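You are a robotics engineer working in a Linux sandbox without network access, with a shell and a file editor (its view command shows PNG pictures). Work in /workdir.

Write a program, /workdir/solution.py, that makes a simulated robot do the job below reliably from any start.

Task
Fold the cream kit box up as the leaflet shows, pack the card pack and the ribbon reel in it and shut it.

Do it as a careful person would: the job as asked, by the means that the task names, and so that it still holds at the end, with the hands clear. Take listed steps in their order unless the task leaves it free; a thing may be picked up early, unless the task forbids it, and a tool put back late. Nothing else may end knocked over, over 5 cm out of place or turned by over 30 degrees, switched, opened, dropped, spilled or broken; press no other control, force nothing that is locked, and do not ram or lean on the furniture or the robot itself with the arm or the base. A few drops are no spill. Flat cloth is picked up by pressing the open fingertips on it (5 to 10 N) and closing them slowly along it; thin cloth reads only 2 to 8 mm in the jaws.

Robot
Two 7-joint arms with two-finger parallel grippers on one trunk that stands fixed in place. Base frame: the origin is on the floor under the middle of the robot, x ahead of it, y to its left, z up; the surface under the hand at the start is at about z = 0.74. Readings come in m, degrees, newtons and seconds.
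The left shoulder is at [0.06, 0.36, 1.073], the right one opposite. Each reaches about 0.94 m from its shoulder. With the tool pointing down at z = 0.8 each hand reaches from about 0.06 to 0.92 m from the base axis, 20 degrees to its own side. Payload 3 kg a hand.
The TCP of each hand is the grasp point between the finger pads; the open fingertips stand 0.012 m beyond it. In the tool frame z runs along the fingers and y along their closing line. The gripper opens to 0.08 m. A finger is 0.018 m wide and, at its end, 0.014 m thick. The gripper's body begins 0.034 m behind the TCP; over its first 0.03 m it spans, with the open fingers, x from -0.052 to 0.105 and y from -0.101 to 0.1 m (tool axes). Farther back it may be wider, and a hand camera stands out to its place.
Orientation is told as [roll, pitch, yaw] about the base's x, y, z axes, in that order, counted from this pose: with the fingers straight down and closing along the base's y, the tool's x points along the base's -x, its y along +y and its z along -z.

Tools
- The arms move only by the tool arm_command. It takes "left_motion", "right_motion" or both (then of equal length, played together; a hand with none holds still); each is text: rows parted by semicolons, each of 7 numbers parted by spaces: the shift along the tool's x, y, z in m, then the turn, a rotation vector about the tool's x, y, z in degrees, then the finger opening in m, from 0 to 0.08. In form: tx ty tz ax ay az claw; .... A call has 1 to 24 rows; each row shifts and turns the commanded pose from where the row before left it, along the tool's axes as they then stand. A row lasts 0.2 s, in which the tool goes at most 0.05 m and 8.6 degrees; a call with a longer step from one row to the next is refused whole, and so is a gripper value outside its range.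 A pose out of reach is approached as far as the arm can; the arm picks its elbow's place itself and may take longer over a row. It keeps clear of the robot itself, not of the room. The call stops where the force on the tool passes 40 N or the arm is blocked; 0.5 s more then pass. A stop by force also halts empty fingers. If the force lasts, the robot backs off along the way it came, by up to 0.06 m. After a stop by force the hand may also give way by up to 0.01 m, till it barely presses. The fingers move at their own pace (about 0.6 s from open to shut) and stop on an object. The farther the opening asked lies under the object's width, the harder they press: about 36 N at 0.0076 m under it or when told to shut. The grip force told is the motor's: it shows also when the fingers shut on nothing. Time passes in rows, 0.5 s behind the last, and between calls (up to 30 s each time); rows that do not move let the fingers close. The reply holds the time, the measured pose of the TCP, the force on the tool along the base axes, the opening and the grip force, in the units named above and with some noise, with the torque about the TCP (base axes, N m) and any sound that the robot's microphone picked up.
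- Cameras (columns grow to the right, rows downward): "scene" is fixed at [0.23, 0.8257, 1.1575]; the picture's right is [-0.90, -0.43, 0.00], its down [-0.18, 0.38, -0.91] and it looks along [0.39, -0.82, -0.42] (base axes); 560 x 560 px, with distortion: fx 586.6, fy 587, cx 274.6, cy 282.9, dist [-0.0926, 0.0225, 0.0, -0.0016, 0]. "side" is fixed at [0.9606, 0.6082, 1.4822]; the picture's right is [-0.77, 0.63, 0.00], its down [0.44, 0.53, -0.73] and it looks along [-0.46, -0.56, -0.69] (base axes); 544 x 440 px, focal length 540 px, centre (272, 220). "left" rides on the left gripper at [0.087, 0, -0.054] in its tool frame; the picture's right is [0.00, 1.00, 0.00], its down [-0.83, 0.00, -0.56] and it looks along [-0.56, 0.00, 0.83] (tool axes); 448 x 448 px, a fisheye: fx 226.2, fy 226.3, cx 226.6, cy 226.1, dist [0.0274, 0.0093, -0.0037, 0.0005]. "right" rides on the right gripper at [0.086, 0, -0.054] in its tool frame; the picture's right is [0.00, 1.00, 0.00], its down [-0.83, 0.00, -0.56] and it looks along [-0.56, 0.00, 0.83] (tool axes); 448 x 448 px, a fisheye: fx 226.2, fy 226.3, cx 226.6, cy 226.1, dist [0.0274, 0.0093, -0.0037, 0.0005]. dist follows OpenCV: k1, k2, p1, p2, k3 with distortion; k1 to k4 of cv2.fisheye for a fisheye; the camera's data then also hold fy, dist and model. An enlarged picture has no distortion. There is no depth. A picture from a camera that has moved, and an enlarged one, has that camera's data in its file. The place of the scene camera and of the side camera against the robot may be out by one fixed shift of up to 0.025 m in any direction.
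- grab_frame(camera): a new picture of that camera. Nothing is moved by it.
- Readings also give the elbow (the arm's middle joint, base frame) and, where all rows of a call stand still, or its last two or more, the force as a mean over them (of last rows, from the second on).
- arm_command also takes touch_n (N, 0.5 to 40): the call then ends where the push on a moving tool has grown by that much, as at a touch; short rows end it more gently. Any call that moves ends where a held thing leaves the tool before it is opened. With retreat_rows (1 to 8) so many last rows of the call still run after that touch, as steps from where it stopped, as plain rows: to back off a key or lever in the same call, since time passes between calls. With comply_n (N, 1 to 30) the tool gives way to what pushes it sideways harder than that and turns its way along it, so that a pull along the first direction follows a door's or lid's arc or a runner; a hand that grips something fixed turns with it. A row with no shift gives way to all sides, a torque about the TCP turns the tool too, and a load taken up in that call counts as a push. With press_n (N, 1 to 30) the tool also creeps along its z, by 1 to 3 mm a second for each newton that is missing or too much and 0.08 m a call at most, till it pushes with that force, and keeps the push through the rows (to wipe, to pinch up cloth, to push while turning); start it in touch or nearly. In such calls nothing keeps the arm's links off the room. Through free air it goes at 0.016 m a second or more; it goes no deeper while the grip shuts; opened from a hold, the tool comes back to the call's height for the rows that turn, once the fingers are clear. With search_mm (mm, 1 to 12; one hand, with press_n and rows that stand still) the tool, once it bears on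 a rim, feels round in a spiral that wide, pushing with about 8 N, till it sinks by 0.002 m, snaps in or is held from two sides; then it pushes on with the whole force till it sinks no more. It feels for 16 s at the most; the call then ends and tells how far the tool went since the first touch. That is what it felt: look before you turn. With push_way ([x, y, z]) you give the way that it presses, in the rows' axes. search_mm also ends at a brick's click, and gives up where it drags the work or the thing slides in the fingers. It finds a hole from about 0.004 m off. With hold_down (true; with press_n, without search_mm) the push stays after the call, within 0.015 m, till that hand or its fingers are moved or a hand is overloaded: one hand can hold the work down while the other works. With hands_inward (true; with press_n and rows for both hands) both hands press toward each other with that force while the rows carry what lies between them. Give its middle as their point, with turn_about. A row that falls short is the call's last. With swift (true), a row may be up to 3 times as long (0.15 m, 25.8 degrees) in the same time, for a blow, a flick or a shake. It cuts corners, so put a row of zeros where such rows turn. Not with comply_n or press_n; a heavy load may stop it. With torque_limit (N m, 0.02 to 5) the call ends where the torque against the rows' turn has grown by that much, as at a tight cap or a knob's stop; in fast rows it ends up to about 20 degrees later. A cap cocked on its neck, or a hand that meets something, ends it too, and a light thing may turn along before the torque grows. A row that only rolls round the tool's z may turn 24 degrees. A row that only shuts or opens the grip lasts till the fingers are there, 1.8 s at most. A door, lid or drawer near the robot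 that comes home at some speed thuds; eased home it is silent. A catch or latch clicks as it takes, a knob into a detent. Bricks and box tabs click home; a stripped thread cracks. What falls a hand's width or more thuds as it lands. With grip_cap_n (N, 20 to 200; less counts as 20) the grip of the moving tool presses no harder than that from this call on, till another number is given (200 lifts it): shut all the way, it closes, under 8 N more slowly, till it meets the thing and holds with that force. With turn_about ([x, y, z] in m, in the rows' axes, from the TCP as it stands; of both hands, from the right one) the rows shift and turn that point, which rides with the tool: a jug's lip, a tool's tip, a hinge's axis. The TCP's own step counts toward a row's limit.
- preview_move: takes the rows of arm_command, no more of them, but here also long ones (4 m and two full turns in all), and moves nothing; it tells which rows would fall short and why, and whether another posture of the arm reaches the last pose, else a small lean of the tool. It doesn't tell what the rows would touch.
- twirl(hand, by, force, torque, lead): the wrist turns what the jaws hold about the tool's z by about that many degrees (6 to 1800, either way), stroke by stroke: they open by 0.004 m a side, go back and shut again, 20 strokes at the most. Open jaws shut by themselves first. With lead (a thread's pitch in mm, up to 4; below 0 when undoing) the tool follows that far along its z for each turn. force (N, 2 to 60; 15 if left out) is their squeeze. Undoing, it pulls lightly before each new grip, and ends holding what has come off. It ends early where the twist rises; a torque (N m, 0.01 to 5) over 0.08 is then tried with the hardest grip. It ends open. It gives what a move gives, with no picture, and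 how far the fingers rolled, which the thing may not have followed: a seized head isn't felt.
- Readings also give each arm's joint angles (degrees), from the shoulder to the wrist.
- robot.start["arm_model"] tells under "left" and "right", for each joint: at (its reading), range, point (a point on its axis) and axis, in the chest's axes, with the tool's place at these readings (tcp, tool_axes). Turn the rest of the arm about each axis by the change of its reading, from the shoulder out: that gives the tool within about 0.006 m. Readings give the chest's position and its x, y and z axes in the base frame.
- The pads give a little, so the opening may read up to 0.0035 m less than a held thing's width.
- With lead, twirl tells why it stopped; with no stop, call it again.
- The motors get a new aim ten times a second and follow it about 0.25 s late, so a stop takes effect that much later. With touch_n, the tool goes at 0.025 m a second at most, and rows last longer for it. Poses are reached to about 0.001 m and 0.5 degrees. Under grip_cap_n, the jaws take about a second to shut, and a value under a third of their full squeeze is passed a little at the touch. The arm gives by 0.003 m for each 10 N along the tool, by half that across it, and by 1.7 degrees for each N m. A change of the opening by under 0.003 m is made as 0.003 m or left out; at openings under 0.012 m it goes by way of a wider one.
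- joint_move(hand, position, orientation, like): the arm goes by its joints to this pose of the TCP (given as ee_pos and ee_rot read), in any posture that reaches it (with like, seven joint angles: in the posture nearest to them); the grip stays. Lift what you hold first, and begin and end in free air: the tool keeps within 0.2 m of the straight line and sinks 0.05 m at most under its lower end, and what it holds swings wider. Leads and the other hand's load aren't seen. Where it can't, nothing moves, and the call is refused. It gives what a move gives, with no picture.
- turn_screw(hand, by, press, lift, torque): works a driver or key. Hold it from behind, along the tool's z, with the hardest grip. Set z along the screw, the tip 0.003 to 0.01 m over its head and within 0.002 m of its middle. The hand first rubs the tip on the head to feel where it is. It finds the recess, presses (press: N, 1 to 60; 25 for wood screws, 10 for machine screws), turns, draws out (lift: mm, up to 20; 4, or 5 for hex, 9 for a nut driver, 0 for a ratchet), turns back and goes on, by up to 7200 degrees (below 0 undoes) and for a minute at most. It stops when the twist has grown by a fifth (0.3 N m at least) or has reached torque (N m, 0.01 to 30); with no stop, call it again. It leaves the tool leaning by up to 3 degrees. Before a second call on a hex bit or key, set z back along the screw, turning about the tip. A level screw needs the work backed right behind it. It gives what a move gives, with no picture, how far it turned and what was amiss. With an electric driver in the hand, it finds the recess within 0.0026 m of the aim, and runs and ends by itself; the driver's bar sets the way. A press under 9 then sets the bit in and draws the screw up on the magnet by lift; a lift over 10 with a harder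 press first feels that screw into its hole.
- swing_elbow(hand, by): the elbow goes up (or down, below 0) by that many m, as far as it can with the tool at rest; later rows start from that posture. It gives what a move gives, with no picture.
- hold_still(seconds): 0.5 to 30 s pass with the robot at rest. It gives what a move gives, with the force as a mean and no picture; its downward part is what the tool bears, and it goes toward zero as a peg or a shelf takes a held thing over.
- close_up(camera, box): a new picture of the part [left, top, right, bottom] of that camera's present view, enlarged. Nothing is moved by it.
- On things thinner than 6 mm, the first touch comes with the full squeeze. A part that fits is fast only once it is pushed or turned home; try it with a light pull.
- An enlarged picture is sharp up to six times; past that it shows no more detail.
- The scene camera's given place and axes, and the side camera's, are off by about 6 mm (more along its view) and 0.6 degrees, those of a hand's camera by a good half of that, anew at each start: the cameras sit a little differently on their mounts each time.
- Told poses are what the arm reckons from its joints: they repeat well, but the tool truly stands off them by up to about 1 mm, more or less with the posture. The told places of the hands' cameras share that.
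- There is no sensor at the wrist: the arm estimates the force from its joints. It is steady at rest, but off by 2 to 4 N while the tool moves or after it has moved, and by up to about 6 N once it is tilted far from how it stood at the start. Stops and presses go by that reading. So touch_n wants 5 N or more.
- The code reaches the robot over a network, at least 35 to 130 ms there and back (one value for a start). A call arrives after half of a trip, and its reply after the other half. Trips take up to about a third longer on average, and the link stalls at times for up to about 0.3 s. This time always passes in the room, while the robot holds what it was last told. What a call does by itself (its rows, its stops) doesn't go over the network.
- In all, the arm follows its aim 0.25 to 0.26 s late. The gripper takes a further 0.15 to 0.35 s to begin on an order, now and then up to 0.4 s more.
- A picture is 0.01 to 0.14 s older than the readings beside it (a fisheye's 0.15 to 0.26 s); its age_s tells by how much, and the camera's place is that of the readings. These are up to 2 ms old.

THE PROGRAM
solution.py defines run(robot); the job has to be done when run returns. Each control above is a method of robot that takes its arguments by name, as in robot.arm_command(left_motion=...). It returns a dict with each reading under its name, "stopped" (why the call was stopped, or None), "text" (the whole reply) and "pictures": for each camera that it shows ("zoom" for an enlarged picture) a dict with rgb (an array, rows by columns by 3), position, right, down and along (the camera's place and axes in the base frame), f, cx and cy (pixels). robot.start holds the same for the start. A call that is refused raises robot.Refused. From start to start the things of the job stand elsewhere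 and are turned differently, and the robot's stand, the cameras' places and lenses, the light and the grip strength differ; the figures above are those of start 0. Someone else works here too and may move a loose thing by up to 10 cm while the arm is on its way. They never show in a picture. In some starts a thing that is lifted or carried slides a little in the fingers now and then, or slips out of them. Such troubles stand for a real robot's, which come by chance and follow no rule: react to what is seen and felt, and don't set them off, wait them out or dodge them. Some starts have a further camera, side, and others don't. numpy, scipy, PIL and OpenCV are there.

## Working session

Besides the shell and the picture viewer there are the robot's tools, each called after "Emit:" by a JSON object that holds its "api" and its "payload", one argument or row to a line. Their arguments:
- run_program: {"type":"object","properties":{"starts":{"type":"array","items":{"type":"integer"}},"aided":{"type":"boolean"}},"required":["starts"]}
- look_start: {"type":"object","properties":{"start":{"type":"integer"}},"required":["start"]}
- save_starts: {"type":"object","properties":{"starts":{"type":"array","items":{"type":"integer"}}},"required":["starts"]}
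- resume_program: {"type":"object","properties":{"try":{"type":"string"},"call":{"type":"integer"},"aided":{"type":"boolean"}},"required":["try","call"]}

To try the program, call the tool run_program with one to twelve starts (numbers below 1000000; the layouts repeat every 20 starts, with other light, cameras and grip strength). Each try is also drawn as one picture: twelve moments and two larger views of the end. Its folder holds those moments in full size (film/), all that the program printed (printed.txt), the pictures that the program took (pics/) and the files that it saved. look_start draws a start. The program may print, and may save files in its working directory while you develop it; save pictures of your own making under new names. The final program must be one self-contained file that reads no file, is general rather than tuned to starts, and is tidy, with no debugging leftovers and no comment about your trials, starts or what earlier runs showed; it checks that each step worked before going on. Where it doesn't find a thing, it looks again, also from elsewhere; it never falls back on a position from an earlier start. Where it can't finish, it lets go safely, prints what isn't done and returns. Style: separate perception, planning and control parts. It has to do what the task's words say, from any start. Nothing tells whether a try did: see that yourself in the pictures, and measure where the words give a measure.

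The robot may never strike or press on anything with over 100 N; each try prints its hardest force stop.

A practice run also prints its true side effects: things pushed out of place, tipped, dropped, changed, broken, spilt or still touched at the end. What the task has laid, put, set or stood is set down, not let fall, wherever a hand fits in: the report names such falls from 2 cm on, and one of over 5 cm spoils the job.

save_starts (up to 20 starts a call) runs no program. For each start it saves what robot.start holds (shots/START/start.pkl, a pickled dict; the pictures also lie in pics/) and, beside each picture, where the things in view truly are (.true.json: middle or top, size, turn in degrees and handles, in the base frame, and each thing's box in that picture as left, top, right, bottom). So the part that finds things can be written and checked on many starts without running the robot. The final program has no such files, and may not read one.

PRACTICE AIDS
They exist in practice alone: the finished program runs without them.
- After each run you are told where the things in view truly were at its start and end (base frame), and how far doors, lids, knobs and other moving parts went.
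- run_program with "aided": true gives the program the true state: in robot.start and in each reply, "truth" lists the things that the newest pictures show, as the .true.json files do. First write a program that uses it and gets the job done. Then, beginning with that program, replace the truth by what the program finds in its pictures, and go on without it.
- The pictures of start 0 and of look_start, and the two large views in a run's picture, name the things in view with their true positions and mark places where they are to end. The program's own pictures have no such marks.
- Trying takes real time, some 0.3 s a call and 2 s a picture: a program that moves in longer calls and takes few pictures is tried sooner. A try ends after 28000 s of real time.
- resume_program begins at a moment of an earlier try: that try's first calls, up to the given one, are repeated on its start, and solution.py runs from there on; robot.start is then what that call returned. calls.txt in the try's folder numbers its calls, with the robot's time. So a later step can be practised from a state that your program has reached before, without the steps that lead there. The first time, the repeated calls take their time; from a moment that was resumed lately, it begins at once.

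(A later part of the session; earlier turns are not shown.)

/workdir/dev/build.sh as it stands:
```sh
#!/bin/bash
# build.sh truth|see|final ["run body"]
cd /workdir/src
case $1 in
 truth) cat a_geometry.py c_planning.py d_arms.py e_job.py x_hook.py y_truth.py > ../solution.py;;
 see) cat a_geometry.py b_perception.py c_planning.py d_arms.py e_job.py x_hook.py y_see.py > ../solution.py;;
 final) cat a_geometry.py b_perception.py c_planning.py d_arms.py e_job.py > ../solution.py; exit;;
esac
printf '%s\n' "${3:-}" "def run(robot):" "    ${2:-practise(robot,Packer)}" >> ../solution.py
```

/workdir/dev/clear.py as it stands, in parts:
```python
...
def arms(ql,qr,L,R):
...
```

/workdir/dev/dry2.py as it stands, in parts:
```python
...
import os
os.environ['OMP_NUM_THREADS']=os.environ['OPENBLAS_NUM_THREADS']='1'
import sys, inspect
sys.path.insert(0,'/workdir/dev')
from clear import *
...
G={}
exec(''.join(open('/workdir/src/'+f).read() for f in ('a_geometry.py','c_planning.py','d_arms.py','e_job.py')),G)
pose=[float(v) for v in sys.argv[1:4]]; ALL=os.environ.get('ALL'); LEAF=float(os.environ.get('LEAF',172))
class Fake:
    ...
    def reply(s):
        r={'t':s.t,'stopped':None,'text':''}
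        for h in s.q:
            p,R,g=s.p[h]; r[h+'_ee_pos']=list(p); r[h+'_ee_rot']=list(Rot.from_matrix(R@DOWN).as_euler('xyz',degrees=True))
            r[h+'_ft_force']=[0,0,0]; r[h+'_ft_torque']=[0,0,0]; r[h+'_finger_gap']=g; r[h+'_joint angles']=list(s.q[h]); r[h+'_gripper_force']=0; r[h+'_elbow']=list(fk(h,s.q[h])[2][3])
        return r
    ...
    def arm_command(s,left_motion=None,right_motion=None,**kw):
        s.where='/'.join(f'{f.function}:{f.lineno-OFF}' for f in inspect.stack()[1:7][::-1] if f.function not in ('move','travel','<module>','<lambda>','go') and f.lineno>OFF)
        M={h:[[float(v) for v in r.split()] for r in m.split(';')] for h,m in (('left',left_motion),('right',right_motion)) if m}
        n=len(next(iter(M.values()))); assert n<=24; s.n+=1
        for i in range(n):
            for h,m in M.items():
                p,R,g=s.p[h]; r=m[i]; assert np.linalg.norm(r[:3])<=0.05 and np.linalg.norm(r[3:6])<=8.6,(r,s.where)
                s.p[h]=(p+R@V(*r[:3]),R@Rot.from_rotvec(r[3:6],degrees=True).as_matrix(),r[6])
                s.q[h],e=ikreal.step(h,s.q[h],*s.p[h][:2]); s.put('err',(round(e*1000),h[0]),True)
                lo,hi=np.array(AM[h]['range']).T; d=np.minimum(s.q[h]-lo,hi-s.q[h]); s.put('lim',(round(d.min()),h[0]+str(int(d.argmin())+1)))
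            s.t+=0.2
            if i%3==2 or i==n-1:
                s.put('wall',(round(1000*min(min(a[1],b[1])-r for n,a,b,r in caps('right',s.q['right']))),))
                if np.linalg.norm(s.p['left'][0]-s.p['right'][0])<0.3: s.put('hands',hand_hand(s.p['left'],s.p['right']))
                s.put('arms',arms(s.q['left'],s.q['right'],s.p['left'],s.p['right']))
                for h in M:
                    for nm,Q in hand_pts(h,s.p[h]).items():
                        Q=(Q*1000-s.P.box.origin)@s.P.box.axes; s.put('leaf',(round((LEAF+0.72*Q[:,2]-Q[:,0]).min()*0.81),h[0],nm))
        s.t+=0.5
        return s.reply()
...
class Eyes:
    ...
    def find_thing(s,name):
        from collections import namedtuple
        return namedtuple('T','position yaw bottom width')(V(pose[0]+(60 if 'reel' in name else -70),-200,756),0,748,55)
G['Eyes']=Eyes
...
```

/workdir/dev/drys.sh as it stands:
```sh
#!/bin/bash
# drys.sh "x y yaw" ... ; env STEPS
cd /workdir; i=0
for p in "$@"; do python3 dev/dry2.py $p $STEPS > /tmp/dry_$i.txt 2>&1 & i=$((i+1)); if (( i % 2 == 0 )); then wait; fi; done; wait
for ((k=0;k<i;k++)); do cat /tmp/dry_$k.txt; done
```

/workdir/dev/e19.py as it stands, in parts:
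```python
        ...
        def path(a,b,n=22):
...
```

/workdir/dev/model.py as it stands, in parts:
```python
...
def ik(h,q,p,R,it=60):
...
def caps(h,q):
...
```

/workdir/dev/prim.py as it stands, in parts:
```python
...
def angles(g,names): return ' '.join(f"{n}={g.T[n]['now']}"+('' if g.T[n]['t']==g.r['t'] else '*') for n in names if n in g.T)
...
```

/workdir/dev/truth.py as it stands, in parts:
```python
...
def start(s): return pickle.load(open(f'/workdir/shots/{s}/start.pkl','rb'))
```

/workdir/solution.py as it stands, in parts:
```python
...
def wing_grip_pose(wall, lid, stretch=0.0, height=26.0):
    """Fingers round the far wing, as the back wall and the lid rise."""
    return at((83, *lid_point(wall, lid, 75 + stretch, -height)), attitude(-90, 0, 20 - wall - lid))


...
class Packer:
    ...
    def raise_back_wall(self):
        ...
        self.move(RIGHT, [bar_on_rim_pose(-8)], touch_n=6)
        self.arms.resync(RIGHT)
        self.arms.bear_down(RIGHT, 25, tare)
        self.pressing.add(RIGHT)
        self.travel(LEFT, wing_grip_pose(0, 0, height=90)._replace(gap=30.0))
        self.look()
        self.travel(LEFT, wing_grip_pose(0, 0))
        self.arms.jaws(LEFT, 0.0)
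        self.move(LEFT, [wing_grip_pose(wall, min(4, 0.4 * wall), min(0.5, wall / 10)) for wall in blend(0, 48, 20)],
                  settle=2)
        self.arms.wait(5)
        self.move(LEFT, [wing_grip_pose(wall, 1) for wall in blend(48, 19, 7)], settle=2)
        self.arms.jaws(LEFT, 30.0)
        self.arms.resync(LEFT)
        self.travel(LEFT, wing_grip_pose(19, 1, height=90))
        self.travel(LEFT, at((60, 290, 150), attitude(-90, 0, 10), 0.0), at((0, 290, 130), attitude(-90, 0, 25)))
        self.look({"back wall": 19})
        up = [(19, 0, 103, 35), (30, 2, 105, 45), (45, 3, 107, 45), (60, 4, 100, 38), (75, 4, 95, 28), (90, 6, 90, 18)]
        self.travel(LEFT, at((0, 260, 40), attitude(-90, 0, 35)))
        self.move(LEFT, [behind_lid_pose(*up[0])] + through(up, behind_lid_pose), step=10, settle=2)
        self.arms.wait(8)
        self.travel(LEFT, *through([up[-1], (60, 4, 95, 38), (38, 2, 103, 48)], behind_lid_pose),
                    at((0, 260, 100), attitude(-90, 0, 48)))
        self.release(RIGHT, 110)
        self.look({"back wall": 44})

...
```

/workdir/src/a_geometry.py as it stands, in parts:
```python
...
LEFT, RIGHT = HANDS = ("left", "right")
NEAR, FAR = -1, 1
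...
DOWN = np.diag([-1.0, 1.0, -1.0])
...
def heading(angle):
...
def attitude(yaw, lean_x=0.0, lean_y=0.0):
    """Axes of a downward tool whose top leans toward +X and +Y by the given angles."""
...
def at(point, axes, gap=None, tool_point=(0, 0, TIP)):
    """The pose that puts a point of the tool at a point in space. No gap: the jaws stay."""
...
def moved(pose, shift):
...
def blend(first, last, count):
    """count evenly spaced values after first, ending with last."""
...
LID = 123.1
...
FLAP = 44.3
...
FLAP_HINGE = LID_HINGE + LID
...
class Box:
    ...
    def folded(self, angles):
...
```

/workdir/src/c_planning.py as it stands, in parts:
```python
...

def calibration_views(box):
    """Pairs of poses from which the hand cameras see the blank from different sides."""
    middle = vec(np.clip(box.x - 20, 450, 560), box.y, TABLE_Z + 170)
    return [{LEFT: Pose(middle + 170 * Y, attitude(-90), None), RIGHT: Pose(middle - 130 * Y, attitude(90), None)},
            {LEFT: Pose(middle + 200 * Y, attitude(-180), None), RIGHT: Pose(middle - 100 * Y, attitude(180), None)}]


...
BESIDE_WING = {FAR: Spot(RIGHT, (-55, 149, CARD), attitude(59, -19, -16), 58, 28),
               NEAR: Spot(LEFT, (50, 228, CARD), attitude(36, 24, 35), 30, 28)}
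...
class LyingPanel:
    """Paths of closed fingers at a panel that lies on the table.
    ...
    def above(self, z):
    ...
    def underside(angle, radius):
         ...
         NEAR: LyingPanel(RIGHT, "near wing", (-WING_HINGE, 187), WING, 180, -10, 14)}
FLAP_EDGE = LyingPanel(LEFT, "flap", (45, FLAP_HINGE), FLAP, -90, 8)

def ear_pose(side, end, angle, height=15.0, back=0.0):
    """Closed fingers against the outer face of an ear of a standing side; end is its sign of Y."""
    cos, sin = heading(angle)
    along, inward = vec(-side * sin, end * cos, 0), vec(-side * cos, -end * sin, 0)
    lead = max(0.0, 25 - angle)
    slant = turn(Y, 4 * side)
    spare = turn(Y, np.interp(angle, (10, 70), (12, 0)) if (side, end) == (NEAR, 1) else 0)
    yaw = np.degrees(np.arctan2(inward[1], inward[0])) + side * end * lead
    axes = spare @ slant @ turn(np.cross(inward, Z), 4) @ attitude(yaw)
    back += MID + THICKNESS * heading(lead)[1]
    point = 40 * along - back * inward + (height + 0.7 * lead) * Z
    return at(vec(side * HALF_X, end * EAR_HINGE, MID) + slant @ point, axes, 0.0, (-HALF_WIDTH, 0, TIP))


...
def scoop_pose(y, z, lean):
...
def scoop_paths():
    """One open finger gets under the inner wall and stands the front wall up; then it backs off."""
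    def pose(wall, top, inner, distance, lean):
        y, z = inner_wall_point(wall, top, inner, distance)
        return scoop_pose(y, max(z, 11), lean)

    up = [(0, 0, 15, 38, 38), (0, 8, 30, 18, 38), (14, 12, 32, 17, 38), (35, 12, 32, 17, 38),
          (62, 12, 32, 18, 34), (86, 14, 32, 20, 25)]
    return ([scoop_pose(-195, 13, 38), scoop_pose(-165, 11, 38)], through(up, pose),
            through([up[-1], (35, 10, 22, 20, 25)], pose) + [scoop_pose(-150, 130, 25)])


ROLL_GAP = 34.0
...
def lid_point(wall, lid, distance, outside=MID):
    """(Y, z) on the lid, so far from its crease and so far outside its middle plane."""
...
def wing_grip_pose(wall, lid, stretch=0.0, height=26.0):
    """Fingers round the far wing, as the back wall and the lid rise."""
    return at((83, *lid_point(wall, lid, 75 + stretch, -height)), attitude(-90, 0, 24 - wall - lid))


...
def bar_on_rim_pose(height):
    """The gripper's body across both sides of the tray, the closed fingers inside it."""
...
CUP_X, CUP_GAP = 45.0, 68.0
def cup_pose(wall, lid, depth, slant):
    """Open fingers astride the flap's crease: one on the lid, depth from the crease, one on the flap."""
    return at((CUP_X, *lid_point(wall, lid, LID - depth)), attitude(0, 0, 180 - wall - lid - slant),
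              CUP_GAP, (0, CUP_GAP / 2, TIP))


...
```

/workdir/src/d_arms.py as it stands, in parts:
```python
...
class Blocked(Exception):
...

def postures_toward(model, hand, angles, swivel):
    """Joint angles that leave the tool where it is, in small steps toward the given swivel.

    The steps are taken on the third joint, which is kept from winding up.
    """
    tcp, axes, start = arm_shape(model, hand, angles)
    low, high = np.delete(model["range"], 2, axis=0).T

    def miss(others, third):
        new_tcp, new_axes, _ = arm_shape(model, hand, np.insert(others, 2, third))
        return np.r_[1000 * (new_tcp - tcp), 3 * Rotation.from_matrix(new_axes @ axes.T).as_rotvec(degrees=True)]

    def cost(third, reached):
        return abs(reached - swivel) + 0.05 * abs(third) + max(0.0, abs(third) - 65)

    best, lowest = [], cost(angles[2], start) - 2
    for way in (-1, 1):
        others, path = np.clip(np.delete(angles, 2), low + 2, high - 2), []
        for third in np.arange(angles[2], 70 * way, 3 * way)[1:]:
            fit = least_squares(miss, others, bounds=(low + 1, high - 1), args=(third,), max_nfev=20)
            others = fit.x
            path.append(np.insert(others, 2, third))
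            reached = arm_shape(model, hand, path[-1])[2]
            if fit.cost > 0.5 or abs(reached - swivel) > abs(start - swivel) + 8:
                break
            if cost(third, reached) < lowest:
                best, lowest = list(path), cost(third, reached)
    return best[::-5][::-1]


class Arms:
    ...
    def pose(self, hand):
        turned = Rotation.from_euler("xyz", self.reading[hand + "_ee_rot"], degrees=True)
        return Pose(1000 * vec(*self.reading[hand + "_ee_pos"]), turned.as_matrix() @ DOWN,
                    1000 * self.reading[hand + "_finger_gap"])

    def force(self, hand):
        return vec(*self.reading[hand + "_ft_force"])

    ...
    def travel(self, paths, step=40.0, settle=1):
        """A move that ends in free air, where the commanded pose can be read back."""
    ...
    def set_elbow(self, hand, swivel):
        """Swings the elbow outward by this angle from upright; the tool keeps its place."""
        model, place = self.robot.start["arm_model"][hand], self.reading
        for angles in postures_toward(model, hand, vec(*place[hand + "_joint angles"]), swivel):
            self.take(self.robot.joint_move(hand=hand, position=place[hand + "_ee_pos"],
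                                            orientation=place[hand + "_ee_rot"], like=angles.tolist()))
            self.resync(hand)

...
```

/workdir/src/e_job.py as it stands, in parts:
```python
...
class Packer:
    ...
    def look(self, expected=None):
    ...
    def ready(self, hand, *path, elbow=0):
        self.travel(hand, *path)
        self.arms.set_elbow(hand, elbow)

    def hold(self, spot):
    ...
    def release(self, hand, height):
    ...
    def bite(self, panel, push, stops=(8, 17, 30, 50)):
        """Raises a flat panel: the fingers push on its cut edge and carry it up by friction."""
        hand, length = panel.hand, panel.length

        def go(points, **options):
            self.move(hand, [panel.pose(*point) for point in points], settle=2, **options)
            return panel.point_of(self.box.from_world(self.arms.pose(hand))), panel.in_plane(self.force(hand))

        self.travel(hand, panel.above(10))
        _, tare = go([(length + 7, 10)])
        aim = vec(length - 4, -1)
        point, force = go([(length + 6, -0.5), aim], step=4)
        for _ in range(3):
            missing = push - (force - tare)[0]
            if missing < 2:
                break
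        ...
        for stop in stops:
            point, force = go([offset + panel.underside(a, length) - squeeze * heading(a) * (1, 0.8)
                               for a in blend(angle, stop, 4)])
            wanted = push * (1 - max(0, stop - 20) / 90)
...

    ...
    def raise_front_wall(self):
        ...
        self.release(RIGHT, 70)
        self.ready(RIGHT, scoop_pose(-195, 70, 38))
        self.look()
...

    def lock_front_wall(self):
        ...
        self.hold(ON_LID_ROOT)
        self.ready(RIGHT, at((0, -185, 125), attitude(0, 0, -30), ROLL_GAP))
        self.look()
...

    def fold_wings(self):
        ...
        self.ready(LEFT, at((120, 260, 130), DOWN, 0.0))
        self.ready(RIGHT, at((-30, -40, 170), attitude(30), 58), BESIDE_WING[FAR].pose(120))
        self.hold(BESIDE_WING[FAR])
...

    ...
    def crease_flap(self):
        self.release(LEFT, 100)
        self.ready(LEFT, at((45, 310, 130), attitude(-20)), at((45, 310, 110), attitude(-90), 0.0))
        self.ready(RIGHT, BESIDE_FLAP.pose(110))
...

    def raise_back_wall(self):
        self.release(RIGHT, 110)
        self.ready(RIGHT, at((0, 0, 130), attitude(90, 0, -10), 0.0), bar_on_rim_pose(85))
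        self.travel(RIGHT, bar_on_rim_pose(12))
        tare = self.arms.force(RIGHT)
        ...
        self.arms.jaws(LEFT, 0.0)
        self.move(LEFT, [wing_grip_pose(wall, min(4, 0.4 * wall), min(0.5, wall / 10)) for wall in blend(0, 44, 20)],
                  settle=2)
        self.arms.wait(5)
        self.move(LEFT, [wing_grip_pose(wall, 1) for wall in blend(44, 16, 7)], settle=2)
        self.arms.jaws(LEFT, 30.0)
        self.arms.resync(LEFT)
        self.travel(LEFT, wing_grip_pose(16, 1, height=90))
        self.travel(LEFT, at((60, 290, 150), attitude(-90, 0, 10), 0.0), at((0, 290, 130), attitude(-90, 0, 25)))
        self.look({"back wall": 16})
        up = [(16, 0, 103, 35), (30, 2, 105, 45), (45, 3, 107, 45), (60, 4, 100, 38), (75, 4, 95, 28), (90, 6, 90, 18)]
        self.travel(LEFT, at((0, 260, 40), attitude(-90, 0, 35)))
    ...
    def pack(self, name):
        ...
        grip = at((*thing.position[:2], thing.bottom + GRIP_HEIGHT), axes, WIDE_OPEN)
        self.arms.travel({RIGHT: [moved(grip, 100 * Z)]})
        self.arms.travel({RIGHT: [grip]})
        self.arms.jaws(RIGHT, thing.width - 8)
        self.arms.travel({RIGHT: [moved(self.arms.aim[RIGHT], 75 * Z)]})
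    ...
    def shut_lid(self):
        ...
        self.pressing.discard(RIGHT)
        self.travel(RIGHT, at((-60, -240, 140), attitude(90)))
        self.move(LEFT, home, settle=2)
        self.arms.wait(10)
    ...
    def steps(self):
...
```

```bash
cd /workdir; python3 - <<'E'
s=open('src/c_planning.py').read()
s=s.replace("attitude(-90, 0, 20 - wall - lid))","attitude(-90, 0, 24 - wall - lid))")
open('src/c_planning.py','w').write(s)
s=open('src/e_job.py').read()
s=s.replace("for wall in blend(0, 48, 20)]","for wall in blend(0, 44, 20)]").replace("blend(48, 19, 7)","blend(44, 16, 7)").replace("wing_grip_pose(19, 1, height=90)","wing_grip_pose(16, 1, height=90)").replace('{"back wall": 19}','{"back wall": 16}').replace("up = [(19, 0, 103, 35)","up = [(16, 0, 103, 35)")
open('src/e_job.py','w').write(s)
E
cat > dev/swopt.py <<'E'
"""per-call swivel scan: swopt.py 'x y yaw' ; prints for each set_elbow call and swivel the worst margins (other arm at its coded swivel)"""
import os
os.environ['OMP_NUM_THREADS']=os.environ['OPENBLAS_NUM_THREADS']='1'
import sys, inspect, pickle
sys.path.insert(0,'/workdir/dev')
from clear import *
G={}
FILES=('a_geometry.py','c_planning.py','d_arms.py','e_job.py')
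exec(''.join(open('/workdir/src/'+f).read() for f in FILES),G)
OFF=sum(len(open('/workdir/src/'+f).read().split('\n'))-1 for f in FILES[:-1])
pose=[float(v) for v in sys.argv[1].split()]; want=[int(v) for v in sys.argv[2:]]
EV=[]
def where(): return '/'.join(f'{f.lineno-OFF}' for f in inspect.stack()[2:8][::-1] if f.function not in ('move','travel','<module>','<lambda>','go','ready') and f.lineno>OFF)
class Fake:
    def __init__(s):
        s.start=dict(TR.start(0),arm_model=AM)
        s.p={h:(V(*s.start[h+'_ee_pos']),rpy(s.start[h+'_ee_rot']),0.08) for h in ('left','right')}
    def reply(s):
        r={'t':0,'stopped':None,'text':''}
        for h in s.p:
            p,R,g=s.p[h]; r[h+'_ee_pos']=list(p); r[h+'_ee_rot']=list(Rot.from_matrix(R@DOWN).as_euler('xyz',degrees=True))
            r[h+'_ft_force']=[0,0,0]; r[h+'_ft_torque']=[0,0,0]; r[h+'_finger_gap']=g; r[h+'_gripper_force']=0
        return r
    def arm_command(s,left_motion=None,right_motion=None,**kw):
        M={h:[[float(v) for v in r.split()] for r in m.split(';')] for h,m in (('left',left_motion),('right',right_motion)) if m}; w=where()
        for i in range(len(next(iter(M.values())))):
            mv=[]
            for h,m in M.items():
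                p,R,g=s.p[h]; r=m[i]; s.p[h]=(p+R@V(*r[:3]),R@Rot.from_rotvec(r[3:6],degrees=True).as_matrix(),r[6])
                if np.abs(r[:6]).max()>1e-4: mv.append(h)
            if mv: EV.append(('row',dict(s.p),mv,w))
        return s.reply()
    def hold_still(s,seconds): return s.reply()
class Eyes:
    def __init__(s,*a): pass
    def track(s,box,expected): return box.folded(expected)
    def find_thing(s,name):
        from collections import namedtuple
        return namedtuple('T','position yaw bottom width')(V(pose[0]+(60 if 'reel' in name else -70),-200,756),0,748,55)
G['Eyes']=Eyes
G['Arms'].set_elbow=lambda s,h,sw: EV.append(('elbow',h,sw,where()))
F=Fake(); P=G['Packer'](F); P.box=G['Box'](*pose)
P.arms.travel({h:[p] for h,p in G['calibration_views'](P.box)[0].items()})
for what,step in P.steps()[2:]: step()
def setel(h,q,sw):
    ps=G['postures_toward'](AM[h],h,np.array(q),sw); return ps[-1] if ps else q
def play(h,q,i0,i1):
    out={}
    for i in range(i0,i1):
        e=EV[i]; er=0
        if e[0]=='row' and h in e[2]: q,er=ik(h,q,*e[1][h][:2],it=8)
        elif e[0]=='elbow' and e[1]==h: q=setel(h,q,e[2])
        out[i]=(q,er)
    return out
Q={h:play(h,track(h,np.array(F.start[h+'_joint angles'],float),V(*F.start[h+'_ee_pos']),rpy(F.start[h+'_ee_rot']))[0],0,len(EV)) for h in ('left','right')}
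def score(h,T):
    o='right' if h=='left' else 'left'; lo,hi=np.array(AM[h]['range']).T; a=(999,); l=(999,); w=999; er=0; last=None
    for i,(q,e) in T.items():
        if EV[i][0]!='row': continue
        d=np.minimum(q-lo,hi-q); l=min(l,(round(d.min()),int(d.argmin())+1)); er=max(er,e)
        key=np.r_[q,Q[o][i][0]]
        if last is not None and np.abs(key-last).max()<4: continue
        last=key
        if h=='right': w=min(w,round(1000*min(min(a_[1],b[1])-r for n,a_,b,r in caps('right',q))))
        qq={h:q,o:Q[o][i][0]}; a=min(a,arms(qq['left'],qq['right'],EV[i][1]['left'],EV[i][1]['right'])+(EV[i][3],))
    return a,l,w,round(er*1000)
marks=[i for i,e in enumerate(EV) if e[0]=='elbow']
for i in marks:
    _,h,sw,w=EV[i]; nxt=([j for j in marks if j>i and EV[j][1]==h]+[len(EV)])[0]
    line=int(w.split('/')[-1])
    if want and line not in want: continue
    a,l,wl,er=score(h,{k:Q[h][k] for k in range(i,nxt)})
    if not want and a[0]>=30 and l[0]>=5 and (h=='left' or wl>-505) and er<2: continue
    print(f'{pose[0]:.0f} line {w} {h} coded {sw}:',a,l,wl if h=='right' else '',er or '')
    for s_ in (-30,-15,0,15,30):
        q=setel(h,Q[h][i-1][0],s_); a,l,wl,er=score(h,play(h,q,i+1,nxt))
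        print(f'     {s_:3d} got{G["arm_shape"](AM[h],h,q)[2]:4.0f} q3{q[2]:4.0f} arms{a[0]:4d} @{a[-1]} lim{l[0]:3d} j{l[1]}',wl if h=='right' else '',f'err{er}' if er>1 else '')
E
(python3 dev/swopt.py "416 120 0" > /tmp/a.txt 2>&1 & python3 dev/swopt.py "545 70 0" > /tmp/b.txt 2>&1; wait); cat /tmp/a.txt /tmp/b.txt
```

```text
416 line 164 right coded 0: (59, 'bar', 'l7', '173/88') (17, 4) -545 
     -30 got -28 q3 -60 arms -33 @173/88 lim 23 j1 -420 
     -15 got -15 q3 -42 arms -28 @173/88 lim 24 j4 -420 
       0 got   0 q3   0 arms  59 @173/88 lim 17 j4 -545 
      15 got  15 q3  42 arms  59 @173/88 lim 13 j4 -536 
      30 got  28 q3  60 arms  59 @173/88 lim 14 j4 -536 
416 line 172 left coded 0: (59, 'bar', 'l7', '173/88') (0, 4)  34
     -30 got  -0 q3   4 arms  59 @173/88 lim  0 j4  err34
     -15 got  -0 q3   4 arms  59 @173/88 lim  0 j4  err34
       0 got  -0 q3   4 arms  59 @173/88 lim  0 j4  err34
      15 got  -0 q3   4 arms  59 @173/88 lim  0 j4  err34
      30 got  -0 q3   4 arms  59 @173/88 lim  0 j4  err34
416 line 188 right coded 0: (35, 'w6', 'bar', '192') (0, 6) -612 6
     -30 got   5 q3  10 arms  35 @192 lim  0 j6 -612 err6
     -15 got   5 q3  10 arms  35 @192 lim  0 j6 -612 err6
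       0 got   5 q3  10 arms  35 @192 lim  0 j6 -612 err6
      15 got  15 q3  31 arms  35 @192 lim  5 j6 -598 
      30 got  29 q3  52 arms  42 @192 lim 10 j6 -576 
416 line 203 right coded 0: (76, 'w6', 'pilot', '226') (26, 4) -591 
     -30 got  42 q3  72 arms  76 @226 lim 26 j4 -591 
     -15 got  42 q3  72 arms  76 @226 lim 26 j4 -591 
       0 got  42 q3  72 arms  76 @226 lim 26 j4 -591 
      15 got  42 q3  72 arms  76 @226 lim 26 j4 -591 
      30 got  42 q3  72 arms  76 @226 lim 26 j4 -591 
416 line 231 right coded 0: (16, 'w6', 'l7', '248') (48, 2) -420 
     -30 got -31 q3 -42 arms  16 @248 lim 38 j2 -420 
     -15 got -14 q3 -21 arms  16 @248 lim 45 j2 -420 
       0 got   0 q3   0 arms  16 @248 lim 48 j2 -420 
      15 got  15 q3  21 arms  16 @248 lim 45 j2 -420 
      30 got  29 q3  39 arms  16 @248 lim 40 j2 -420 
416 line 247 left coded 0: (-2, 'w6', 'l7', '252/69') (14, 4)  
     -30 got  -0 q3  -4 arms  -2 @252/69 lim 14 j4  
     -15 got  -0 q3  -4 arms  -2 @252/69 lim 14 j4  
       0 got  -0 q3  -4 arms  -2 @252/69 lim 14 j4  
      15 got  -0 q3  -4 arms  -2 @252/69 lim 14 j4  
      30 got  -0 q3  -4 arms  -2 @252/69 lim 14 j4  
416 line 248 right coded 0: (-2, 'w6', 'l7', '252/69') (40, 6) -420 
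     -30 got -29 q3 -41 arms  -2 @252/69 lim 40 j2 -420 
     -15 got -15 q3 -23 arms  -2 @252/69 lim 46 j2 -420 
       0 got   1 q3   1 arms  -2 @252/69 lim 40 j6 -420 
      15 got  14 q3  22 arms  -2 @252/69 lim 38 j6 -420 
      30 got  30 q3  43 arms  -2 @252/69 lim 40 j2 -441 
416 line 259 right coded 0: (10, 'w6', 'fore2', '270') (5, 4) -485 
     -30 got -29 q3 -53 arms  13 @270 lim  9 j4 -420 
     -15 got -14 q3 -32 arms   8 @270 lim  5 j4 -524 
       0 got   0 q3   1 arms  10 @270 lim  5 j4 -485 
      15 got  15 q3  34 arms  73 @270 lim  5 j4 -466 
      30 got  29 q3  49 arms  82 @281 lim  0 j3 -533 err5
416 line 305 right coded 0: (13, 'w6', 'w6', '313') (14, 4) -459 
     -30 got -28 q3 -70 arms  13 @313 lim 18 j1 -420 
     -15 got -15 q3 -55 arms  10 @313 lim  9 j1 -420 
       0 got  -1 q3  -4 arms  13 @313 lim 14 j4 -459 
      15 got  16 q3  53 arms  28 @313 lim 15 j4 -528 
      30 got  32 q3  65 arms  28 @313 lim 17 j4 -563 
416 line 306 left coded 0: (13, 'w6', 'w6', '313') (23, 4)  
     -30 got  -1 q3 -25 arms   9 @313 lim 23 j4  
     -15 got  -1 q3 -25 arms   9 @313 lim 23 j4  
       0 got  -0 q3  -1 arms  13 @313 lim 23 j4  
      15 got   4 q3  65 arms -75 @313 lim 24 j4  
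      30 got   4 q3  65 arms -75 @313 lim 24 j4  
545 line 225 left coded 0: (25, 'fore2', 'l7', '231') (51, 2)  
     -30 got -29 q3 -52 arms   3 @231 lim 43 j2  
     -15 got -14 q3 -31 arms  30 @231 lim 49 j2  
       0 got  -0 q3  -1 arms  25 @231 lim 51 j2  
      15 got  15 q3  32 arms  32 @231 lim 45 j2  
      30 got  30 q3  53 arms  42 @231 lim 37 j2  
545 line 226 right coded 0: (25, 'fore2', 'l7', '231') (39, 6) -420 
     -30 got -31 q3 -44 arms  25 @231 lim 39 j2 -420 
     -15 got -14 q3 -23 arms  25 @231 lim 39 j6 -420 
       0 got   0 q3   1 arms  25 @231 lim 39 j6 -420 
      15 got  15 q3  25 arms  25 @231 lim 41 j2 -420 
      30 got  29 q3  43 arms  25 @231 lim 34 j2 -420 
545 line 231 right coded 0: (23, 'w6', 'pilot', '248') (46, 2) -420 
     -30 got -31 q3 -40 arms  23 @248 lim 37 j2 -420 
     -15 got -16 q3 -22 arms  23 @248 lim 43 j2 -420 
       0 got  -1 q3  -1 arms  23 @248 lim 46 j2 -420 
      15 got  16 q3  23 arms  23 @248 lim 43 j2 -420 
      30 got  31 q3  41 arms  23 @248 lim 37 j2 -420 
545 line 247 left coded 0: (-2, 'w6', 'l7', '252/69') (37, 4)  
     -30 got -31 q3 -61 arms -57 @270 lim 40 j4  
     -15 got -14 q3 -40 arms -21 @270 lim 39 j4  
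       0 got  -0 q3  -1 arms  -2 @252/69 lim 37 j4  
      15 got  14 q3  41 arms  28 @281 lim 34 j4  
      30 got  31 q3  62 arms  28 @281 lim 32 j2  
545 line 248 right coded 0: (-2, 'w6', 'l7', '252/69') (44, 2) -420 
     -30 got -30 q3 -40 arms  -2 @252/69 lim 36 j2 -420 
     -15 got -16 q3 -22 arms  -2 @252/69 lim 42 j2 -420 
       0 got  -1 q3  -1 arms  -2 @252/69 lim 44 j2 -420 
      15 got  16 q3  23 arms  -2 @252/69 lim 42 j2 -435 
      30 got  31 q3  41 arms  -2 @252/69 lim 36 j2 -484 
545 line 259 right coded 0: (6, 'w6', 'w6', '270') (26, 4) -420 
     -30 got -31 q3 -49 arms  -5 @270 lim 31 j4 -420 
     -15 got -15 q3 -28 arms  -5 @270 lim 28 j4 -420 
       0 got  -1 q3  -1 arms   6 @270 lim 26 j4 -420 
      15 got  15 q3  29 arms  50 @270 lim 26 j4 -433 
      30 got  30 q3  47 arms  81 @281 lim 26 j4 -484 
545 line 305 right coded 0: (4, 'fore2', 'fore2', '313') (29, 4) -422 
     -30 got -29 q3 -64 arms -12 @313 lim 33 j4 -420 
     -15 got -15 q3 -46 arms -10 @313 lim 31 j4 -420 
       0 got  -0 q3  -1 arms   4 @313 lim 29 j4 -422 
      15 got  16 q3  47 arms   4 @313 lim 27 j4 -456 
      30 got  29 q3  59 arms   4 @313 lim 30 j4 -535 
545 line 306 left coded 0: (4, 'fore2', 'fore2', '313') (47, 4)  
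     -30 got -29 q3 -62 arms -52 @313 lim 38 j2  
     -15 got -14 q3 -41 arms -50 @313 lim 48 j4  
       0 got   0 q3   1 arms   4 @313 lim 47 j4  
      15 got  15 q3  43 arms  14 @313 lim 46 j4  
      30 got  31 q3  64 arms  22 @313 lim 44 j4  
```

```bash
cd /workdir; python3 - <<'E'
s=open('src/c_planning.py').read()
s=s.replace('FLAP_EDGE = LyingPanel(LEFT, "flap", (45, FLAP_HINGE), FLAP, -90, 8)','FLAP_EDGE = LyingPanel(LEFT, "flap", (40, FLAP_HINGE), FLAP, -90, 18, 15)')
s=s.replace("np.interp(angle, (10, 70), (12, 0))","np.interp(angle, (10, 90), (22, 0))")
s=s.replace('''    return at((CUP_X, *lid_point(wall, lid, LID - depth)), attitude(0, 0, 180 - wall - lid - slant),
''','''    return at((CUP_X, *lid_point(wall, lid, LID - depth)), attitude(0, 12, 180 - wall - lid - slant),
''')
open('src/c_planning.py','w').write(s)
s=open('src/e_job.py').read()
s=s.replace("self.ready(RIGHT, at((0, 0, 130), attitude(90, 0, -10), 0.0), bar_on_rim_pose(85))","self.ready(RIGHT, at((0, 0, 130), attitude(90, 0, -10), 0.0), bar_on_rim_pose(85), elbow=18)")
open('src/e_job.py','w').write(s)
E
cat >> dev/swopt.py <<'E'
if os.environ.get('TR'):
    h,a,b=os.environ['TR'].split(); last=None
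    for i,e in enumerate(EV):
        if int(a)<=int(e[3].split('/')[0])<=int(b):
            q=Q[h][i][0]
            if last is None or np.abs(q-last).max()>12 or e[0]=='elbow':
                last=q; print(e[3],e[0],np.round(q).astype(int),'tcp',np.round(fk(h,q)[0]*1000).astype(int),'sw',round(G['arm_shape'](AM[h],h,q)[2]),'wall',round(1000*min(min(a_[1],b_[1])-r for n,a_,b_,r in caps(h,q))))
E
(TR="right 164 222" python3 dev/swopt.py "416 120 0" 1 > /tmp/a.txt 2>&1 & python3 dev/swopt.py "545 70 0" > /tmp/b.txt 2>&1; wait); cat /tmp/a.txt; grep line /tmp/b.txt
```

```text
Traceback (most recent call last):
  File "/workdir/dev/swopt.py", line 81, in <module>
    if int(a)<=int(e[3].split('/')[0])<=int(b):
               ~~~^^^^^^^^^^^^^^^^^^^^
ValueError: invalid literal for int() with base 10: ''
545 line 225 left coded 0: (25, 'fore2', 'l7', '231') (51, 2)  
545 line 226 right coded 0: (25, 'fore2', 'l7', '231') (39, 6) -420 
545 line 231 right coded 0: (23, 'w6', 'pilot', '248') (46, 2) -420 
545 line 247 left coded 0: (23, 'w6', 'pilot', '248') (37, 4)  
```

```bash
cd /workdir; sed -i "s/if int(a)<=int(e\[3\].split('\/')\[0\])<=int(b):/if e[3] and int(a)<=int(e[3].split('\/')[0])<=int(b):/" dev/swopt.py; (TR="right 164 222" python3 dev/swopt.py "416 120 0" 1 > /tmp/a.txt 2>&1 & python3 dev/swopt.py "416 120 0" > /tmp/b.txt 2>&1; wait); cat /tmp/a.txt; grep line /tmp/b.txt
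```

```text
164 row [ 38  38   7 101   7  34  30] tcp [544 128 845] sw 4 wall -420
164 row [ 36  32   9 111   2  32  14] tcp [512  98 847] sw 5 wall -420
164 row [ 33  27  12 119  -3  30  -2] tcp [480  69 849] sw 6 wall -420
164 row [ 29  22  16 127  -8  30 -19] tcp [448  39 850] sw 6 wall -420
164 row [ 26  17  19 135 -11  30 -36] tcp [416  10 852] sw 5 wall -420
164 elbow [ 45  16   1 135  -1  29 -43] tcp [416  10 852] sw 0 wall -420
165/86 row [ 41  19   3 130   0  32 -59] tcp [441  11 848] sw 1 wall -420
165/86 row [ 36  22   6 125   0  35 -74] tcp [466  11 844] sw 2 wall -420
165/86 row [ 32  26   8 120   0  38 -89] tcp [491  12 841] sw 3 wall -420
165/86 row [  29   29   10  115   -1   42 -103] tcp [516  12 837] sw 5 wall -420
165/86 row [  25   33   12  109   -3   45 -117] tcp [541  13 833] sw 7 wall -420
165/88 row [  28   36   12  117   -1   32 -110] tcp [493  17 769] sw 7 wall -420
165/88 row [ 31  35   9 119   2  30 -96] tcp [483  21 769] sw 5 wall -420
165/88 row [ 36  34   7 120   6  28 -82] tcp [474  28 770] sw 4 wall -420
165/88 row [ 40  34   3 120   9  27 -68] tcp [468  37 770] sw 2 wall -420
165/88 row [ 45  34   0 120  13  26 -53] tcp [464  47 771] sw 0 wall -420
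165/88 row [ 50  35  -4 119  15  26 -38] tcp [463  59 771] sw -2 wall -420
165/88 row [ 55  36  -8 117  18  27 -23] tcp [465  70 771] sw -5 wall -420
165/88 row [ 59  38 -12 114  20  28  -9] tcp [470  80 770] sw -7 wall -420
165/91 row [ 55  36  -8 117  18  27 -22] tcp [466  70 770] sw -5 wall -420
165/91 row [ 51  35  -4 119  16  26 -36] tcp [463  60 771] sw -3 wall -420
165/91 row [ 46  34  -1 120  13  26 -50] tcp [464  50 771] sw 0 wall -420
165/91 row [ 41  34   2 120  10  27 -64] tcp [467  40 770] sw 1 wall -420
165/91 row [ 37  34   5 120   7  28 -78] tcp [472  31 770] sw 3 wall -420
165/91 row [ 33  35   8 119   4  29 -91] tcp [480  24 769] sw 5 wall -420
164 row [ 37  22   6 127   3  34 -76] tcp [458  16 845] sw 2 wall -420
164 row [ 41  19   3 131   2  31 -60] tcp [437  13 848] sw 1 wall -420
164 row [ 46  16   0 135   0  29 -44] tcp [416  10 852] sw 0 wall -420
164 elbow [ 46  16   0 135   0  29 -44] tcp [416  10 852] sw 0 wall -420
165/86 row [ 51  14  -2 139  -1  26 -27] tcp [391  11 848] sw -1 wall -420
165/86 row [ 56  13  -5 143  -4  23 -10] tcp [366  11 844] sw -1 wall -420
165/86 row [ 62  12  -8 146  -6  20   9] tcp [341  12 841] sw -2 wall -420
165/86 row [ 68  11 -12 149 -10  17  28] tcp [316  12 837] sw -2 wall -420
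165/86 row [ 75  10 -16 151 -15  15  49] tcp [291  13 833] sw -3 wall -420
165/88 row [ 67  23 -12 146 -12   6  43] tcp [325  13 774] sw -5 wall -420
165/88 row [ 58  25  -6 144 -16   6  30] tcp [344  18 769] sw -3 wall -420
165/88 row [ 51  26  -1 142 -21   7  16] tcp [353  24 770] sw 0 wall -420
165/88 row [ 44  27   5 139 -24   9   3] tcp [361  32 770] sw 2 wall -420
165/88 row [ 38  28  10 137 -28  11 -11] tcp [366  42 770] sw 5 wall -420
165/88 row [ 34  30  15 134 -30  14 -25] tcp [369  53 771] sw 8 wall -420
165/88 row [ 30  31  20 132 -33  17 -38] tcp [368  64 771] sw 10 wall -420
165/88 row [ 27  33  24 129 -35  20 -52] tcp [365  75 770] sw 13 wall -420
165/88 row [ 24  35  27 128 -38  23 -65] tcp [359  84 770] sw 16 wall -420
165/91 row [ 26  33  24 129 -36  21 -52] tcp [365  75 770] sw 13 wall -420
165/91 row [ 29  32  20 131 -33  18 -40] tcp [368  65 771] sw 11 wall -420
165/91 row [ 33  30  16 133 -31  15 -27] tcp [369  55 771] sw 8 wall -420
165/91 row [ 37  28  12 136 -29  12 -14] tcp [367  44 771] sw 6 wall -420
165/91 row [ 42  27   7 138 -26  10  -1] tcp [363  35 770] sw 3 wall -420
165/91 row [ 48  26   1 141 -23   8  12] tcp [356  27 770] sw 1 wall -420
165/91 row [ 54  25  -4 143 -19   6  25] tcp [348  20 769] sw -2 wall -420
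165/91 row [ 50  13   2 146 -15  16  22] tcp [343  20 839] sw 0 wall -420
166 row [ 44  13   6 143 -12  19   3] tcp [364  18 843] sw 1 wall -420
166 row [ 39  14  10 140 -10  23 -14] tcp [385  16 846] sw 2 wall -420
166 row [ 34  16  12 136  -8  27 -30] tcp [406  13 850] sw 3 wall -420
167/37 row [ 29  20  16 137  -3  20 -43] tcp [416  11 825] sw 5 wall -420
167/37 row [ 16  31  26 139   4   1 -57] tcp [416   8 772] sw 14 wall -420
172 elbow [ 17  35  25 139   4  -1 -57] tcp [414   6 751] sw 15 wall -420
172 elbow [ 17  35  25 139   4  -1 -57] tcp [414   6 751] sw 15 wall -420
179 elbow [ 17  35  25 139   4  -1 -57] tcp [414   6 751] sw 15 wall -420
188 row [  4  23  39 145  15   4 -52] tcp [407  -2 824] sw 15 wall -420
188 row [ -8  25  52 149  26   0 -46] tcp [396 -14 829] sw 19 wall -439
188 row [-21  29  64 152  36  -4 -39] tcp [385 -26 834] sw 26 wall -474
188 row [-34  38  75 155  45 -10 -29] tcp [371 -43 841] sw 37 wall -530
188 elbow [  9  25  10 148 -81 -32 101] tcp [364 -51 844] sw 5 wall -430
191 row [ 10  32   9 148 -70 -33  88] tcp [364 -51 805] sw 6 wall -422
192 row [  9  31  22 141 -70 -23  98] tcp [364  30 832] sw 12 wall -420
192 row [  0  33  33 136 -83 -13 112] tcp [364  50 843] sw 18 wall -425
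192 row [-12  39  48 137 -78  -1 103] tcp [364  64 846] sw 29 wall -461
192 row [-11  42  55 133 -68  13  98] tcp [364  94 845] sw 34 wall -460
194 row [-28  36  62 146 -64   9  88] tcp [364  14 860] sw 31 wall -507
194 row [-42  35  77 149 -56  15  81] tcp [364   1 898] sw 34 wall -543
201 elbow [-42  35  77 149 -56  15  81] tcp [364   1 898] sw 34 wall -543
203 row [-54  44  72 150 -59  14  67] tcp [416 -71 875] sw 42 wall -612
203 elbow [-54  44  72 150 -59  14  67] tcp [416 -71 875] sw 42 wall -612
206 row [-37  43  54 145 -67   4  73] tcp [416 -61 821] sw 35 wall -568
207 row [-24  43  54 138 -63   8  81] tcp [416  18 834] sw 35 wall -507
207 row [-14  42  54 130 -58  23  84] tcp [416  53 824] sw 34 wall -470
208 row [ -6  43  53 124 -54  38  85] tcp [416  63 814] sw 33 wall -441
416 line 164 right coded 0: (59, 'bar', 'l7', '173/88') (17, 4) -545 
416 line 172 left coded 0: (59, 'bar', 'l7', '173/88') (3, 4)  
416 line 188 right coded 0: (35, 'w6', 'bar', '192') (0, 6) -612 6
416 line 203 right coded 0: (76, 'w6', 'bar', '208') (26, 4) -591 
416 line 231 right coded 0: (16, 'w6', 'l7', '248') (48, 2) -420 
416 line 247 left coded 0: (16, 'w6', 'l7', '248') (14, 4)  
416 line 248 right coded 0: (23, 'w6', 'l7', '249/37') (40, 6) -420 
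```

```bash
cd /workdir; python3 - <<'E'
s=open('src/d_arms.py').read()
s=s.replace("""            others = fit.x
            path.append(np.insert(others, 2, third))
""","""            jump, others = np.abs(fit.x - others).max(), fit.x
            path.append(np.insert(others, 2, third))
""").replace("if fit.cost > 0.5 or abs","if fit.cost > 0.5 or jump > 10 or abs").replace("cost(angles[2], start) - 2","cost(angles[2], start) - 3")
open('src/d_arms.py','w').write(s)
s=open('src/e_job.py').read()
s=s.replace('''        self.travel(hand, *path)
        self.arms.set_elbow(hand, elbow)
''','''        for pose in path:
            self.travel(hand, pose)
            self.arms.set_elbow(hand, elbow)
''')
s=s.replace("self.ready(RIGHT, scoop_pose(-195, 70, 38))","self.ready(RIGHT, at((-30, -150, 110), attitude(60)), at((-30, -150, 110), DOWN))\n        self.travel(RIGHT, scoop_pose(-195, 70, 38))")
s=s.replace("self.ready(RIGHT, at((0, -185, 125), attitude(0, 0, -30), ROLL_GAP))","self.ready(RIGHT, at((0, -170, 125), DOWN, ROLL_GAP))\n        self.travel(RIGHT, at((0, -185, 125), attitude(0, 0, -30)))")
s=s.replace("self.ready(LEFT, at((45, 310, 130), attitude(-20)), at((45, 310, 110), attitude(-90), 0.0))","self.ready(LEFT, at((45, 310, 130), attitude(-20)), FLAP_EDGE.above(110))")
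open('src/e_job.py','w').write(s)
s=open('src/c_planning.py').read()
s=s.replace("[scoop_pose(-150, 130, 25)]","[scoop_pose(-150, 100, 10)]")
open('src/c_planning.py','w').write(s)
E
(TR="right 188 222" python3 dev/swopt.py "416 120 0" 1 > /tmp/a.txt 2>&1 & python3 dev/swopt.py "416 120 0" > /tmp/b.txt 2>&1; wait); cat /tmp/a.txt; grep line /tmp/b.txt
```

```text
188/44 row [ 17  32  26 139   7   0 -59] tcp [414   6 763] sw 14 wall -420
189 row [ 16  19  27 143  10  10 -52] tcp [409   0 828] sw 9 wall -420
189 row [ 26  14  18 144   6  17 -37] tcp [400 -12 841] sw 4 wall -420
189 row [ 32  10  12 144   0  24 -20] tcp [391 -24 855] sw 2 wall -420
189 elbow [ 34   9  11 145  -3  27 -12] tcp [386 -30 862] sw 2 wall -420
189 row [ 36   9   9 145  -3  27   2] tcp [386 -30 862] sw 1 wall -420
189 row [ 38   8   7 145  -2  27  17] tcp [386 -30 862] sw 1 wall -420
189 row [ 39   8   6 145  -2  27  32] tcp [386 -30 862] sw 1 wall -420
189 row [ 41   8   4 145  -1  27  46] tcp [386 -30 862] sw 1 wall -420
189 elbow [ 41   8   4 145  -1  27  46] tcp [386 -30 862] sw 1 wall -420
190 row [ 37   8   9 149  13  19  33] tcp [382 -34 858] sw 1 wall -420
190 row [ 30   8  17 151  38  13  11] tcp [377 -38 855] sw 2 wall -420
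190 row [ 22   8  26 150  66  12 -16] tcp [373 -43 851] sw 4 wall -420
190 row [ 16   9  31 149  88  16 -39] tcp [368 -47 848] sw 5 wall -420
190 row [ 13   9  30 150 101  23 -54] tcp [364 -51 844] sw 5 wall -420
193 row [ 14  21  27 144 112  21 -71] tcp [364 -51 787] sw 10 wall -420
194 row [ 18  21  33 138 108  15 -59] tcp [364  21 824] sw 11 wall -420
194 row [ 20  20  36 136  97   9 -43] tcp [364  50 843] sw 12 wall -420
194 row [ 22  21  36 136  86   6 -31] tcp [364  64 846] sw 12 wall -420
194 row [ 28  21  31 136  70   5 -13] tcp [364  79 847] sw 11 wall -420
194 row [ 37  21  22 135  55   7   3] tcp [364  94 845] sw 8 wall -420
196 row [ 27  20  30 140  68   5 -13] tcp [364  38 832] sw 10 wall -420
196 row [ 37  14  16 145  43  10  11] tcp [364  17 841] sw 4 wall -420
196 row [ 49  10   2 146  20  17  32] tcp [364   7 859] sw 0 wall -420
203 elbow [ 49  10   2 146  20  17  32] tcp [364   7 859] sw 0 wall -420
205 row [ 49   7  -7 143   2  30  40] tcp [416 -50 877] sw -1 wall -420
205 elbow [ 49   7  -7 143   2  30  40] tcp [416 -50 877] sw -1 wall -420
206 row [ 46   6  -5 146  16  23  27] tcp [416 -55 877] sw 0 wall -420
206 row [ 42   5  -1 148  35  20   8] tcp [416 -61 876] sw 0 wall -420
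206 row [ 38   5   2 148  56  20 -12] tcp [416 -66 876] sw 0 wall -420
206 row [ 35   5   4 148  73  24 -29] tcp [416 -71 875] sw 0 wall -420
209 row [ 35  15   5 143  86  21 -42] tcp [416 -61 821] sw 1 wall -420
210 row [ 40  18   7 137  79  17 -28] tcp [416   9 834] sw 2 wall -420
210 row [ 45  20   6 134  68  15 -15] tcp [416  36 833] sw 2 wall -420
210 row [ 50  22   2 133  57  15  -3] tcp [416  48 829] sw 1 wall -420
210 row [ 57  23  -5 132  44  17  11] tcp [416  53 824] sw -2 wall -420
211 row [ 67  26 -16 129  28  23  27] tcp [416  60 816] sw -7 wall -420
416 line 173 left coded 0: (59, 'bar', 'l7', '174/89') (3, 4)  
416 line 262 right coded 18: (82, 'block', 'l7', '284') (0, 3) -473 4
```

```bash
cd /workdir; python3 - <<'E'
s=open('src/e_job.py').read()
s=s.replace('''        self.release(RIGHT, 110)
        self.look({"back wall": 44})''','''        self.release(RIGHT, 110)
        self.ready(RIGHT, at((0, -60, 140), attitude(90)))
        self.look({"back wall": 44})''')
s=s.replace('''        self.arms.travel({RIGHT: [moved(grip, 100 * Z)]})
''','''        self.arms.travel({RIGHT: [moved(grip, 100 * Z)]})
        self.arms.set_elbow(RIGHT, 0)
''')
open('src/e_job.py','w').write(s)
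s=open('src/c_planning.py').read()
s=s.replace("(10, 90), (22, 0)","(10, 90), (24, 0)")
open('src/c_planning.py','w').write(s)
E
dev/drys.sh "416 120 0" "545 70 0" "488 90 0" "450 60 -8"; dev/build.sh truth
```

```text
#216 arms(15,w6,l7,crease_flap:255/bite:70)
#283 wall(-511,shut_lid:323)
[416.0, 120.0, 0.0] calls 283 t 641 dev 4
#177 arms(25,fore2,l7,fold_wings:234/ready:34)
#216 arms(20,w6,l7,crease_flap:255/bite:70)
[545.0, 70.0, 0.0] calls 284 t 641 dev 4
#214 arms(17,w6,l7,crease_flap:255/bite:70)
[488.0, 90.0, 0.0] calls 283 t 640 dev 4
#50 hands(17,bar,bar,raise_sides:151/bite:66)
#215 arms(16,w6,l7,crease_flap:255/bite:70)
#282 wall(-515,shut_lid:323)
[450.0, 60.0, -8.0] calls 282 t 639 dev 4
```

```bash
cd /workdir; python3 - <<'E'
s=open('src/e_job.py').read()
s=s.replace('''            point, force = go([offset + panel.underside(a, length) - squeeze * heading(a) * (1, 0.8)
                               for a in blend(angle, stop, 4)])''','''            point, force = go([(*offset + panel.underside(a, length) - squeeze * heading(a) * (1, 0.8),
                                panel.sweep_tilt * a / 100 - 2) for a in blend(angle, stop, 4)])''')
s=s.replace('''        self.travel(RIGHT, at((-60, -240, 140), attitude(90)))
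''','''        self.ready(RIGHT, at((-60, -160, 120), attitude(90)))
        self.travel(RIGHT, at((-30, -240, 140), attitude(90)))
''')
s=s.replace("self.ready(RIGHT, at((-30, -40, 170), attitude(30), 58), BESIDE_WING[FAR].pose(120))","self.ready(RIGHT, at((-30, -40, 150), attitude(30), 58), BESIDE_WING[FAR].pose(100))")
open('src/e_job.py','w').write(s)
E
dev/drys.sh "416 120 0" "545 70 0"; dev/build.sh truth
```

```text
#216 arms(23,w6,l7,crease_flap:255/bite:66)
#288 hands(8,bar,bar,shut_lid:323/ready:34) arms(8,w6,pilot,shut_lid:323/ready:34)
[416.0, 120.0, 0.0] calls 288 t 642 dev 4
#177 arms(25,fore2,l7,fold_wings:234/ready:34)
#287 hands(8,bar,bar,shut_lid:323/ready:34) arms(10,w6,pilot,shut_lid:323/ready:34)
[545.0, 70.0, 0.0] calls 287 t 642 dev 4
```

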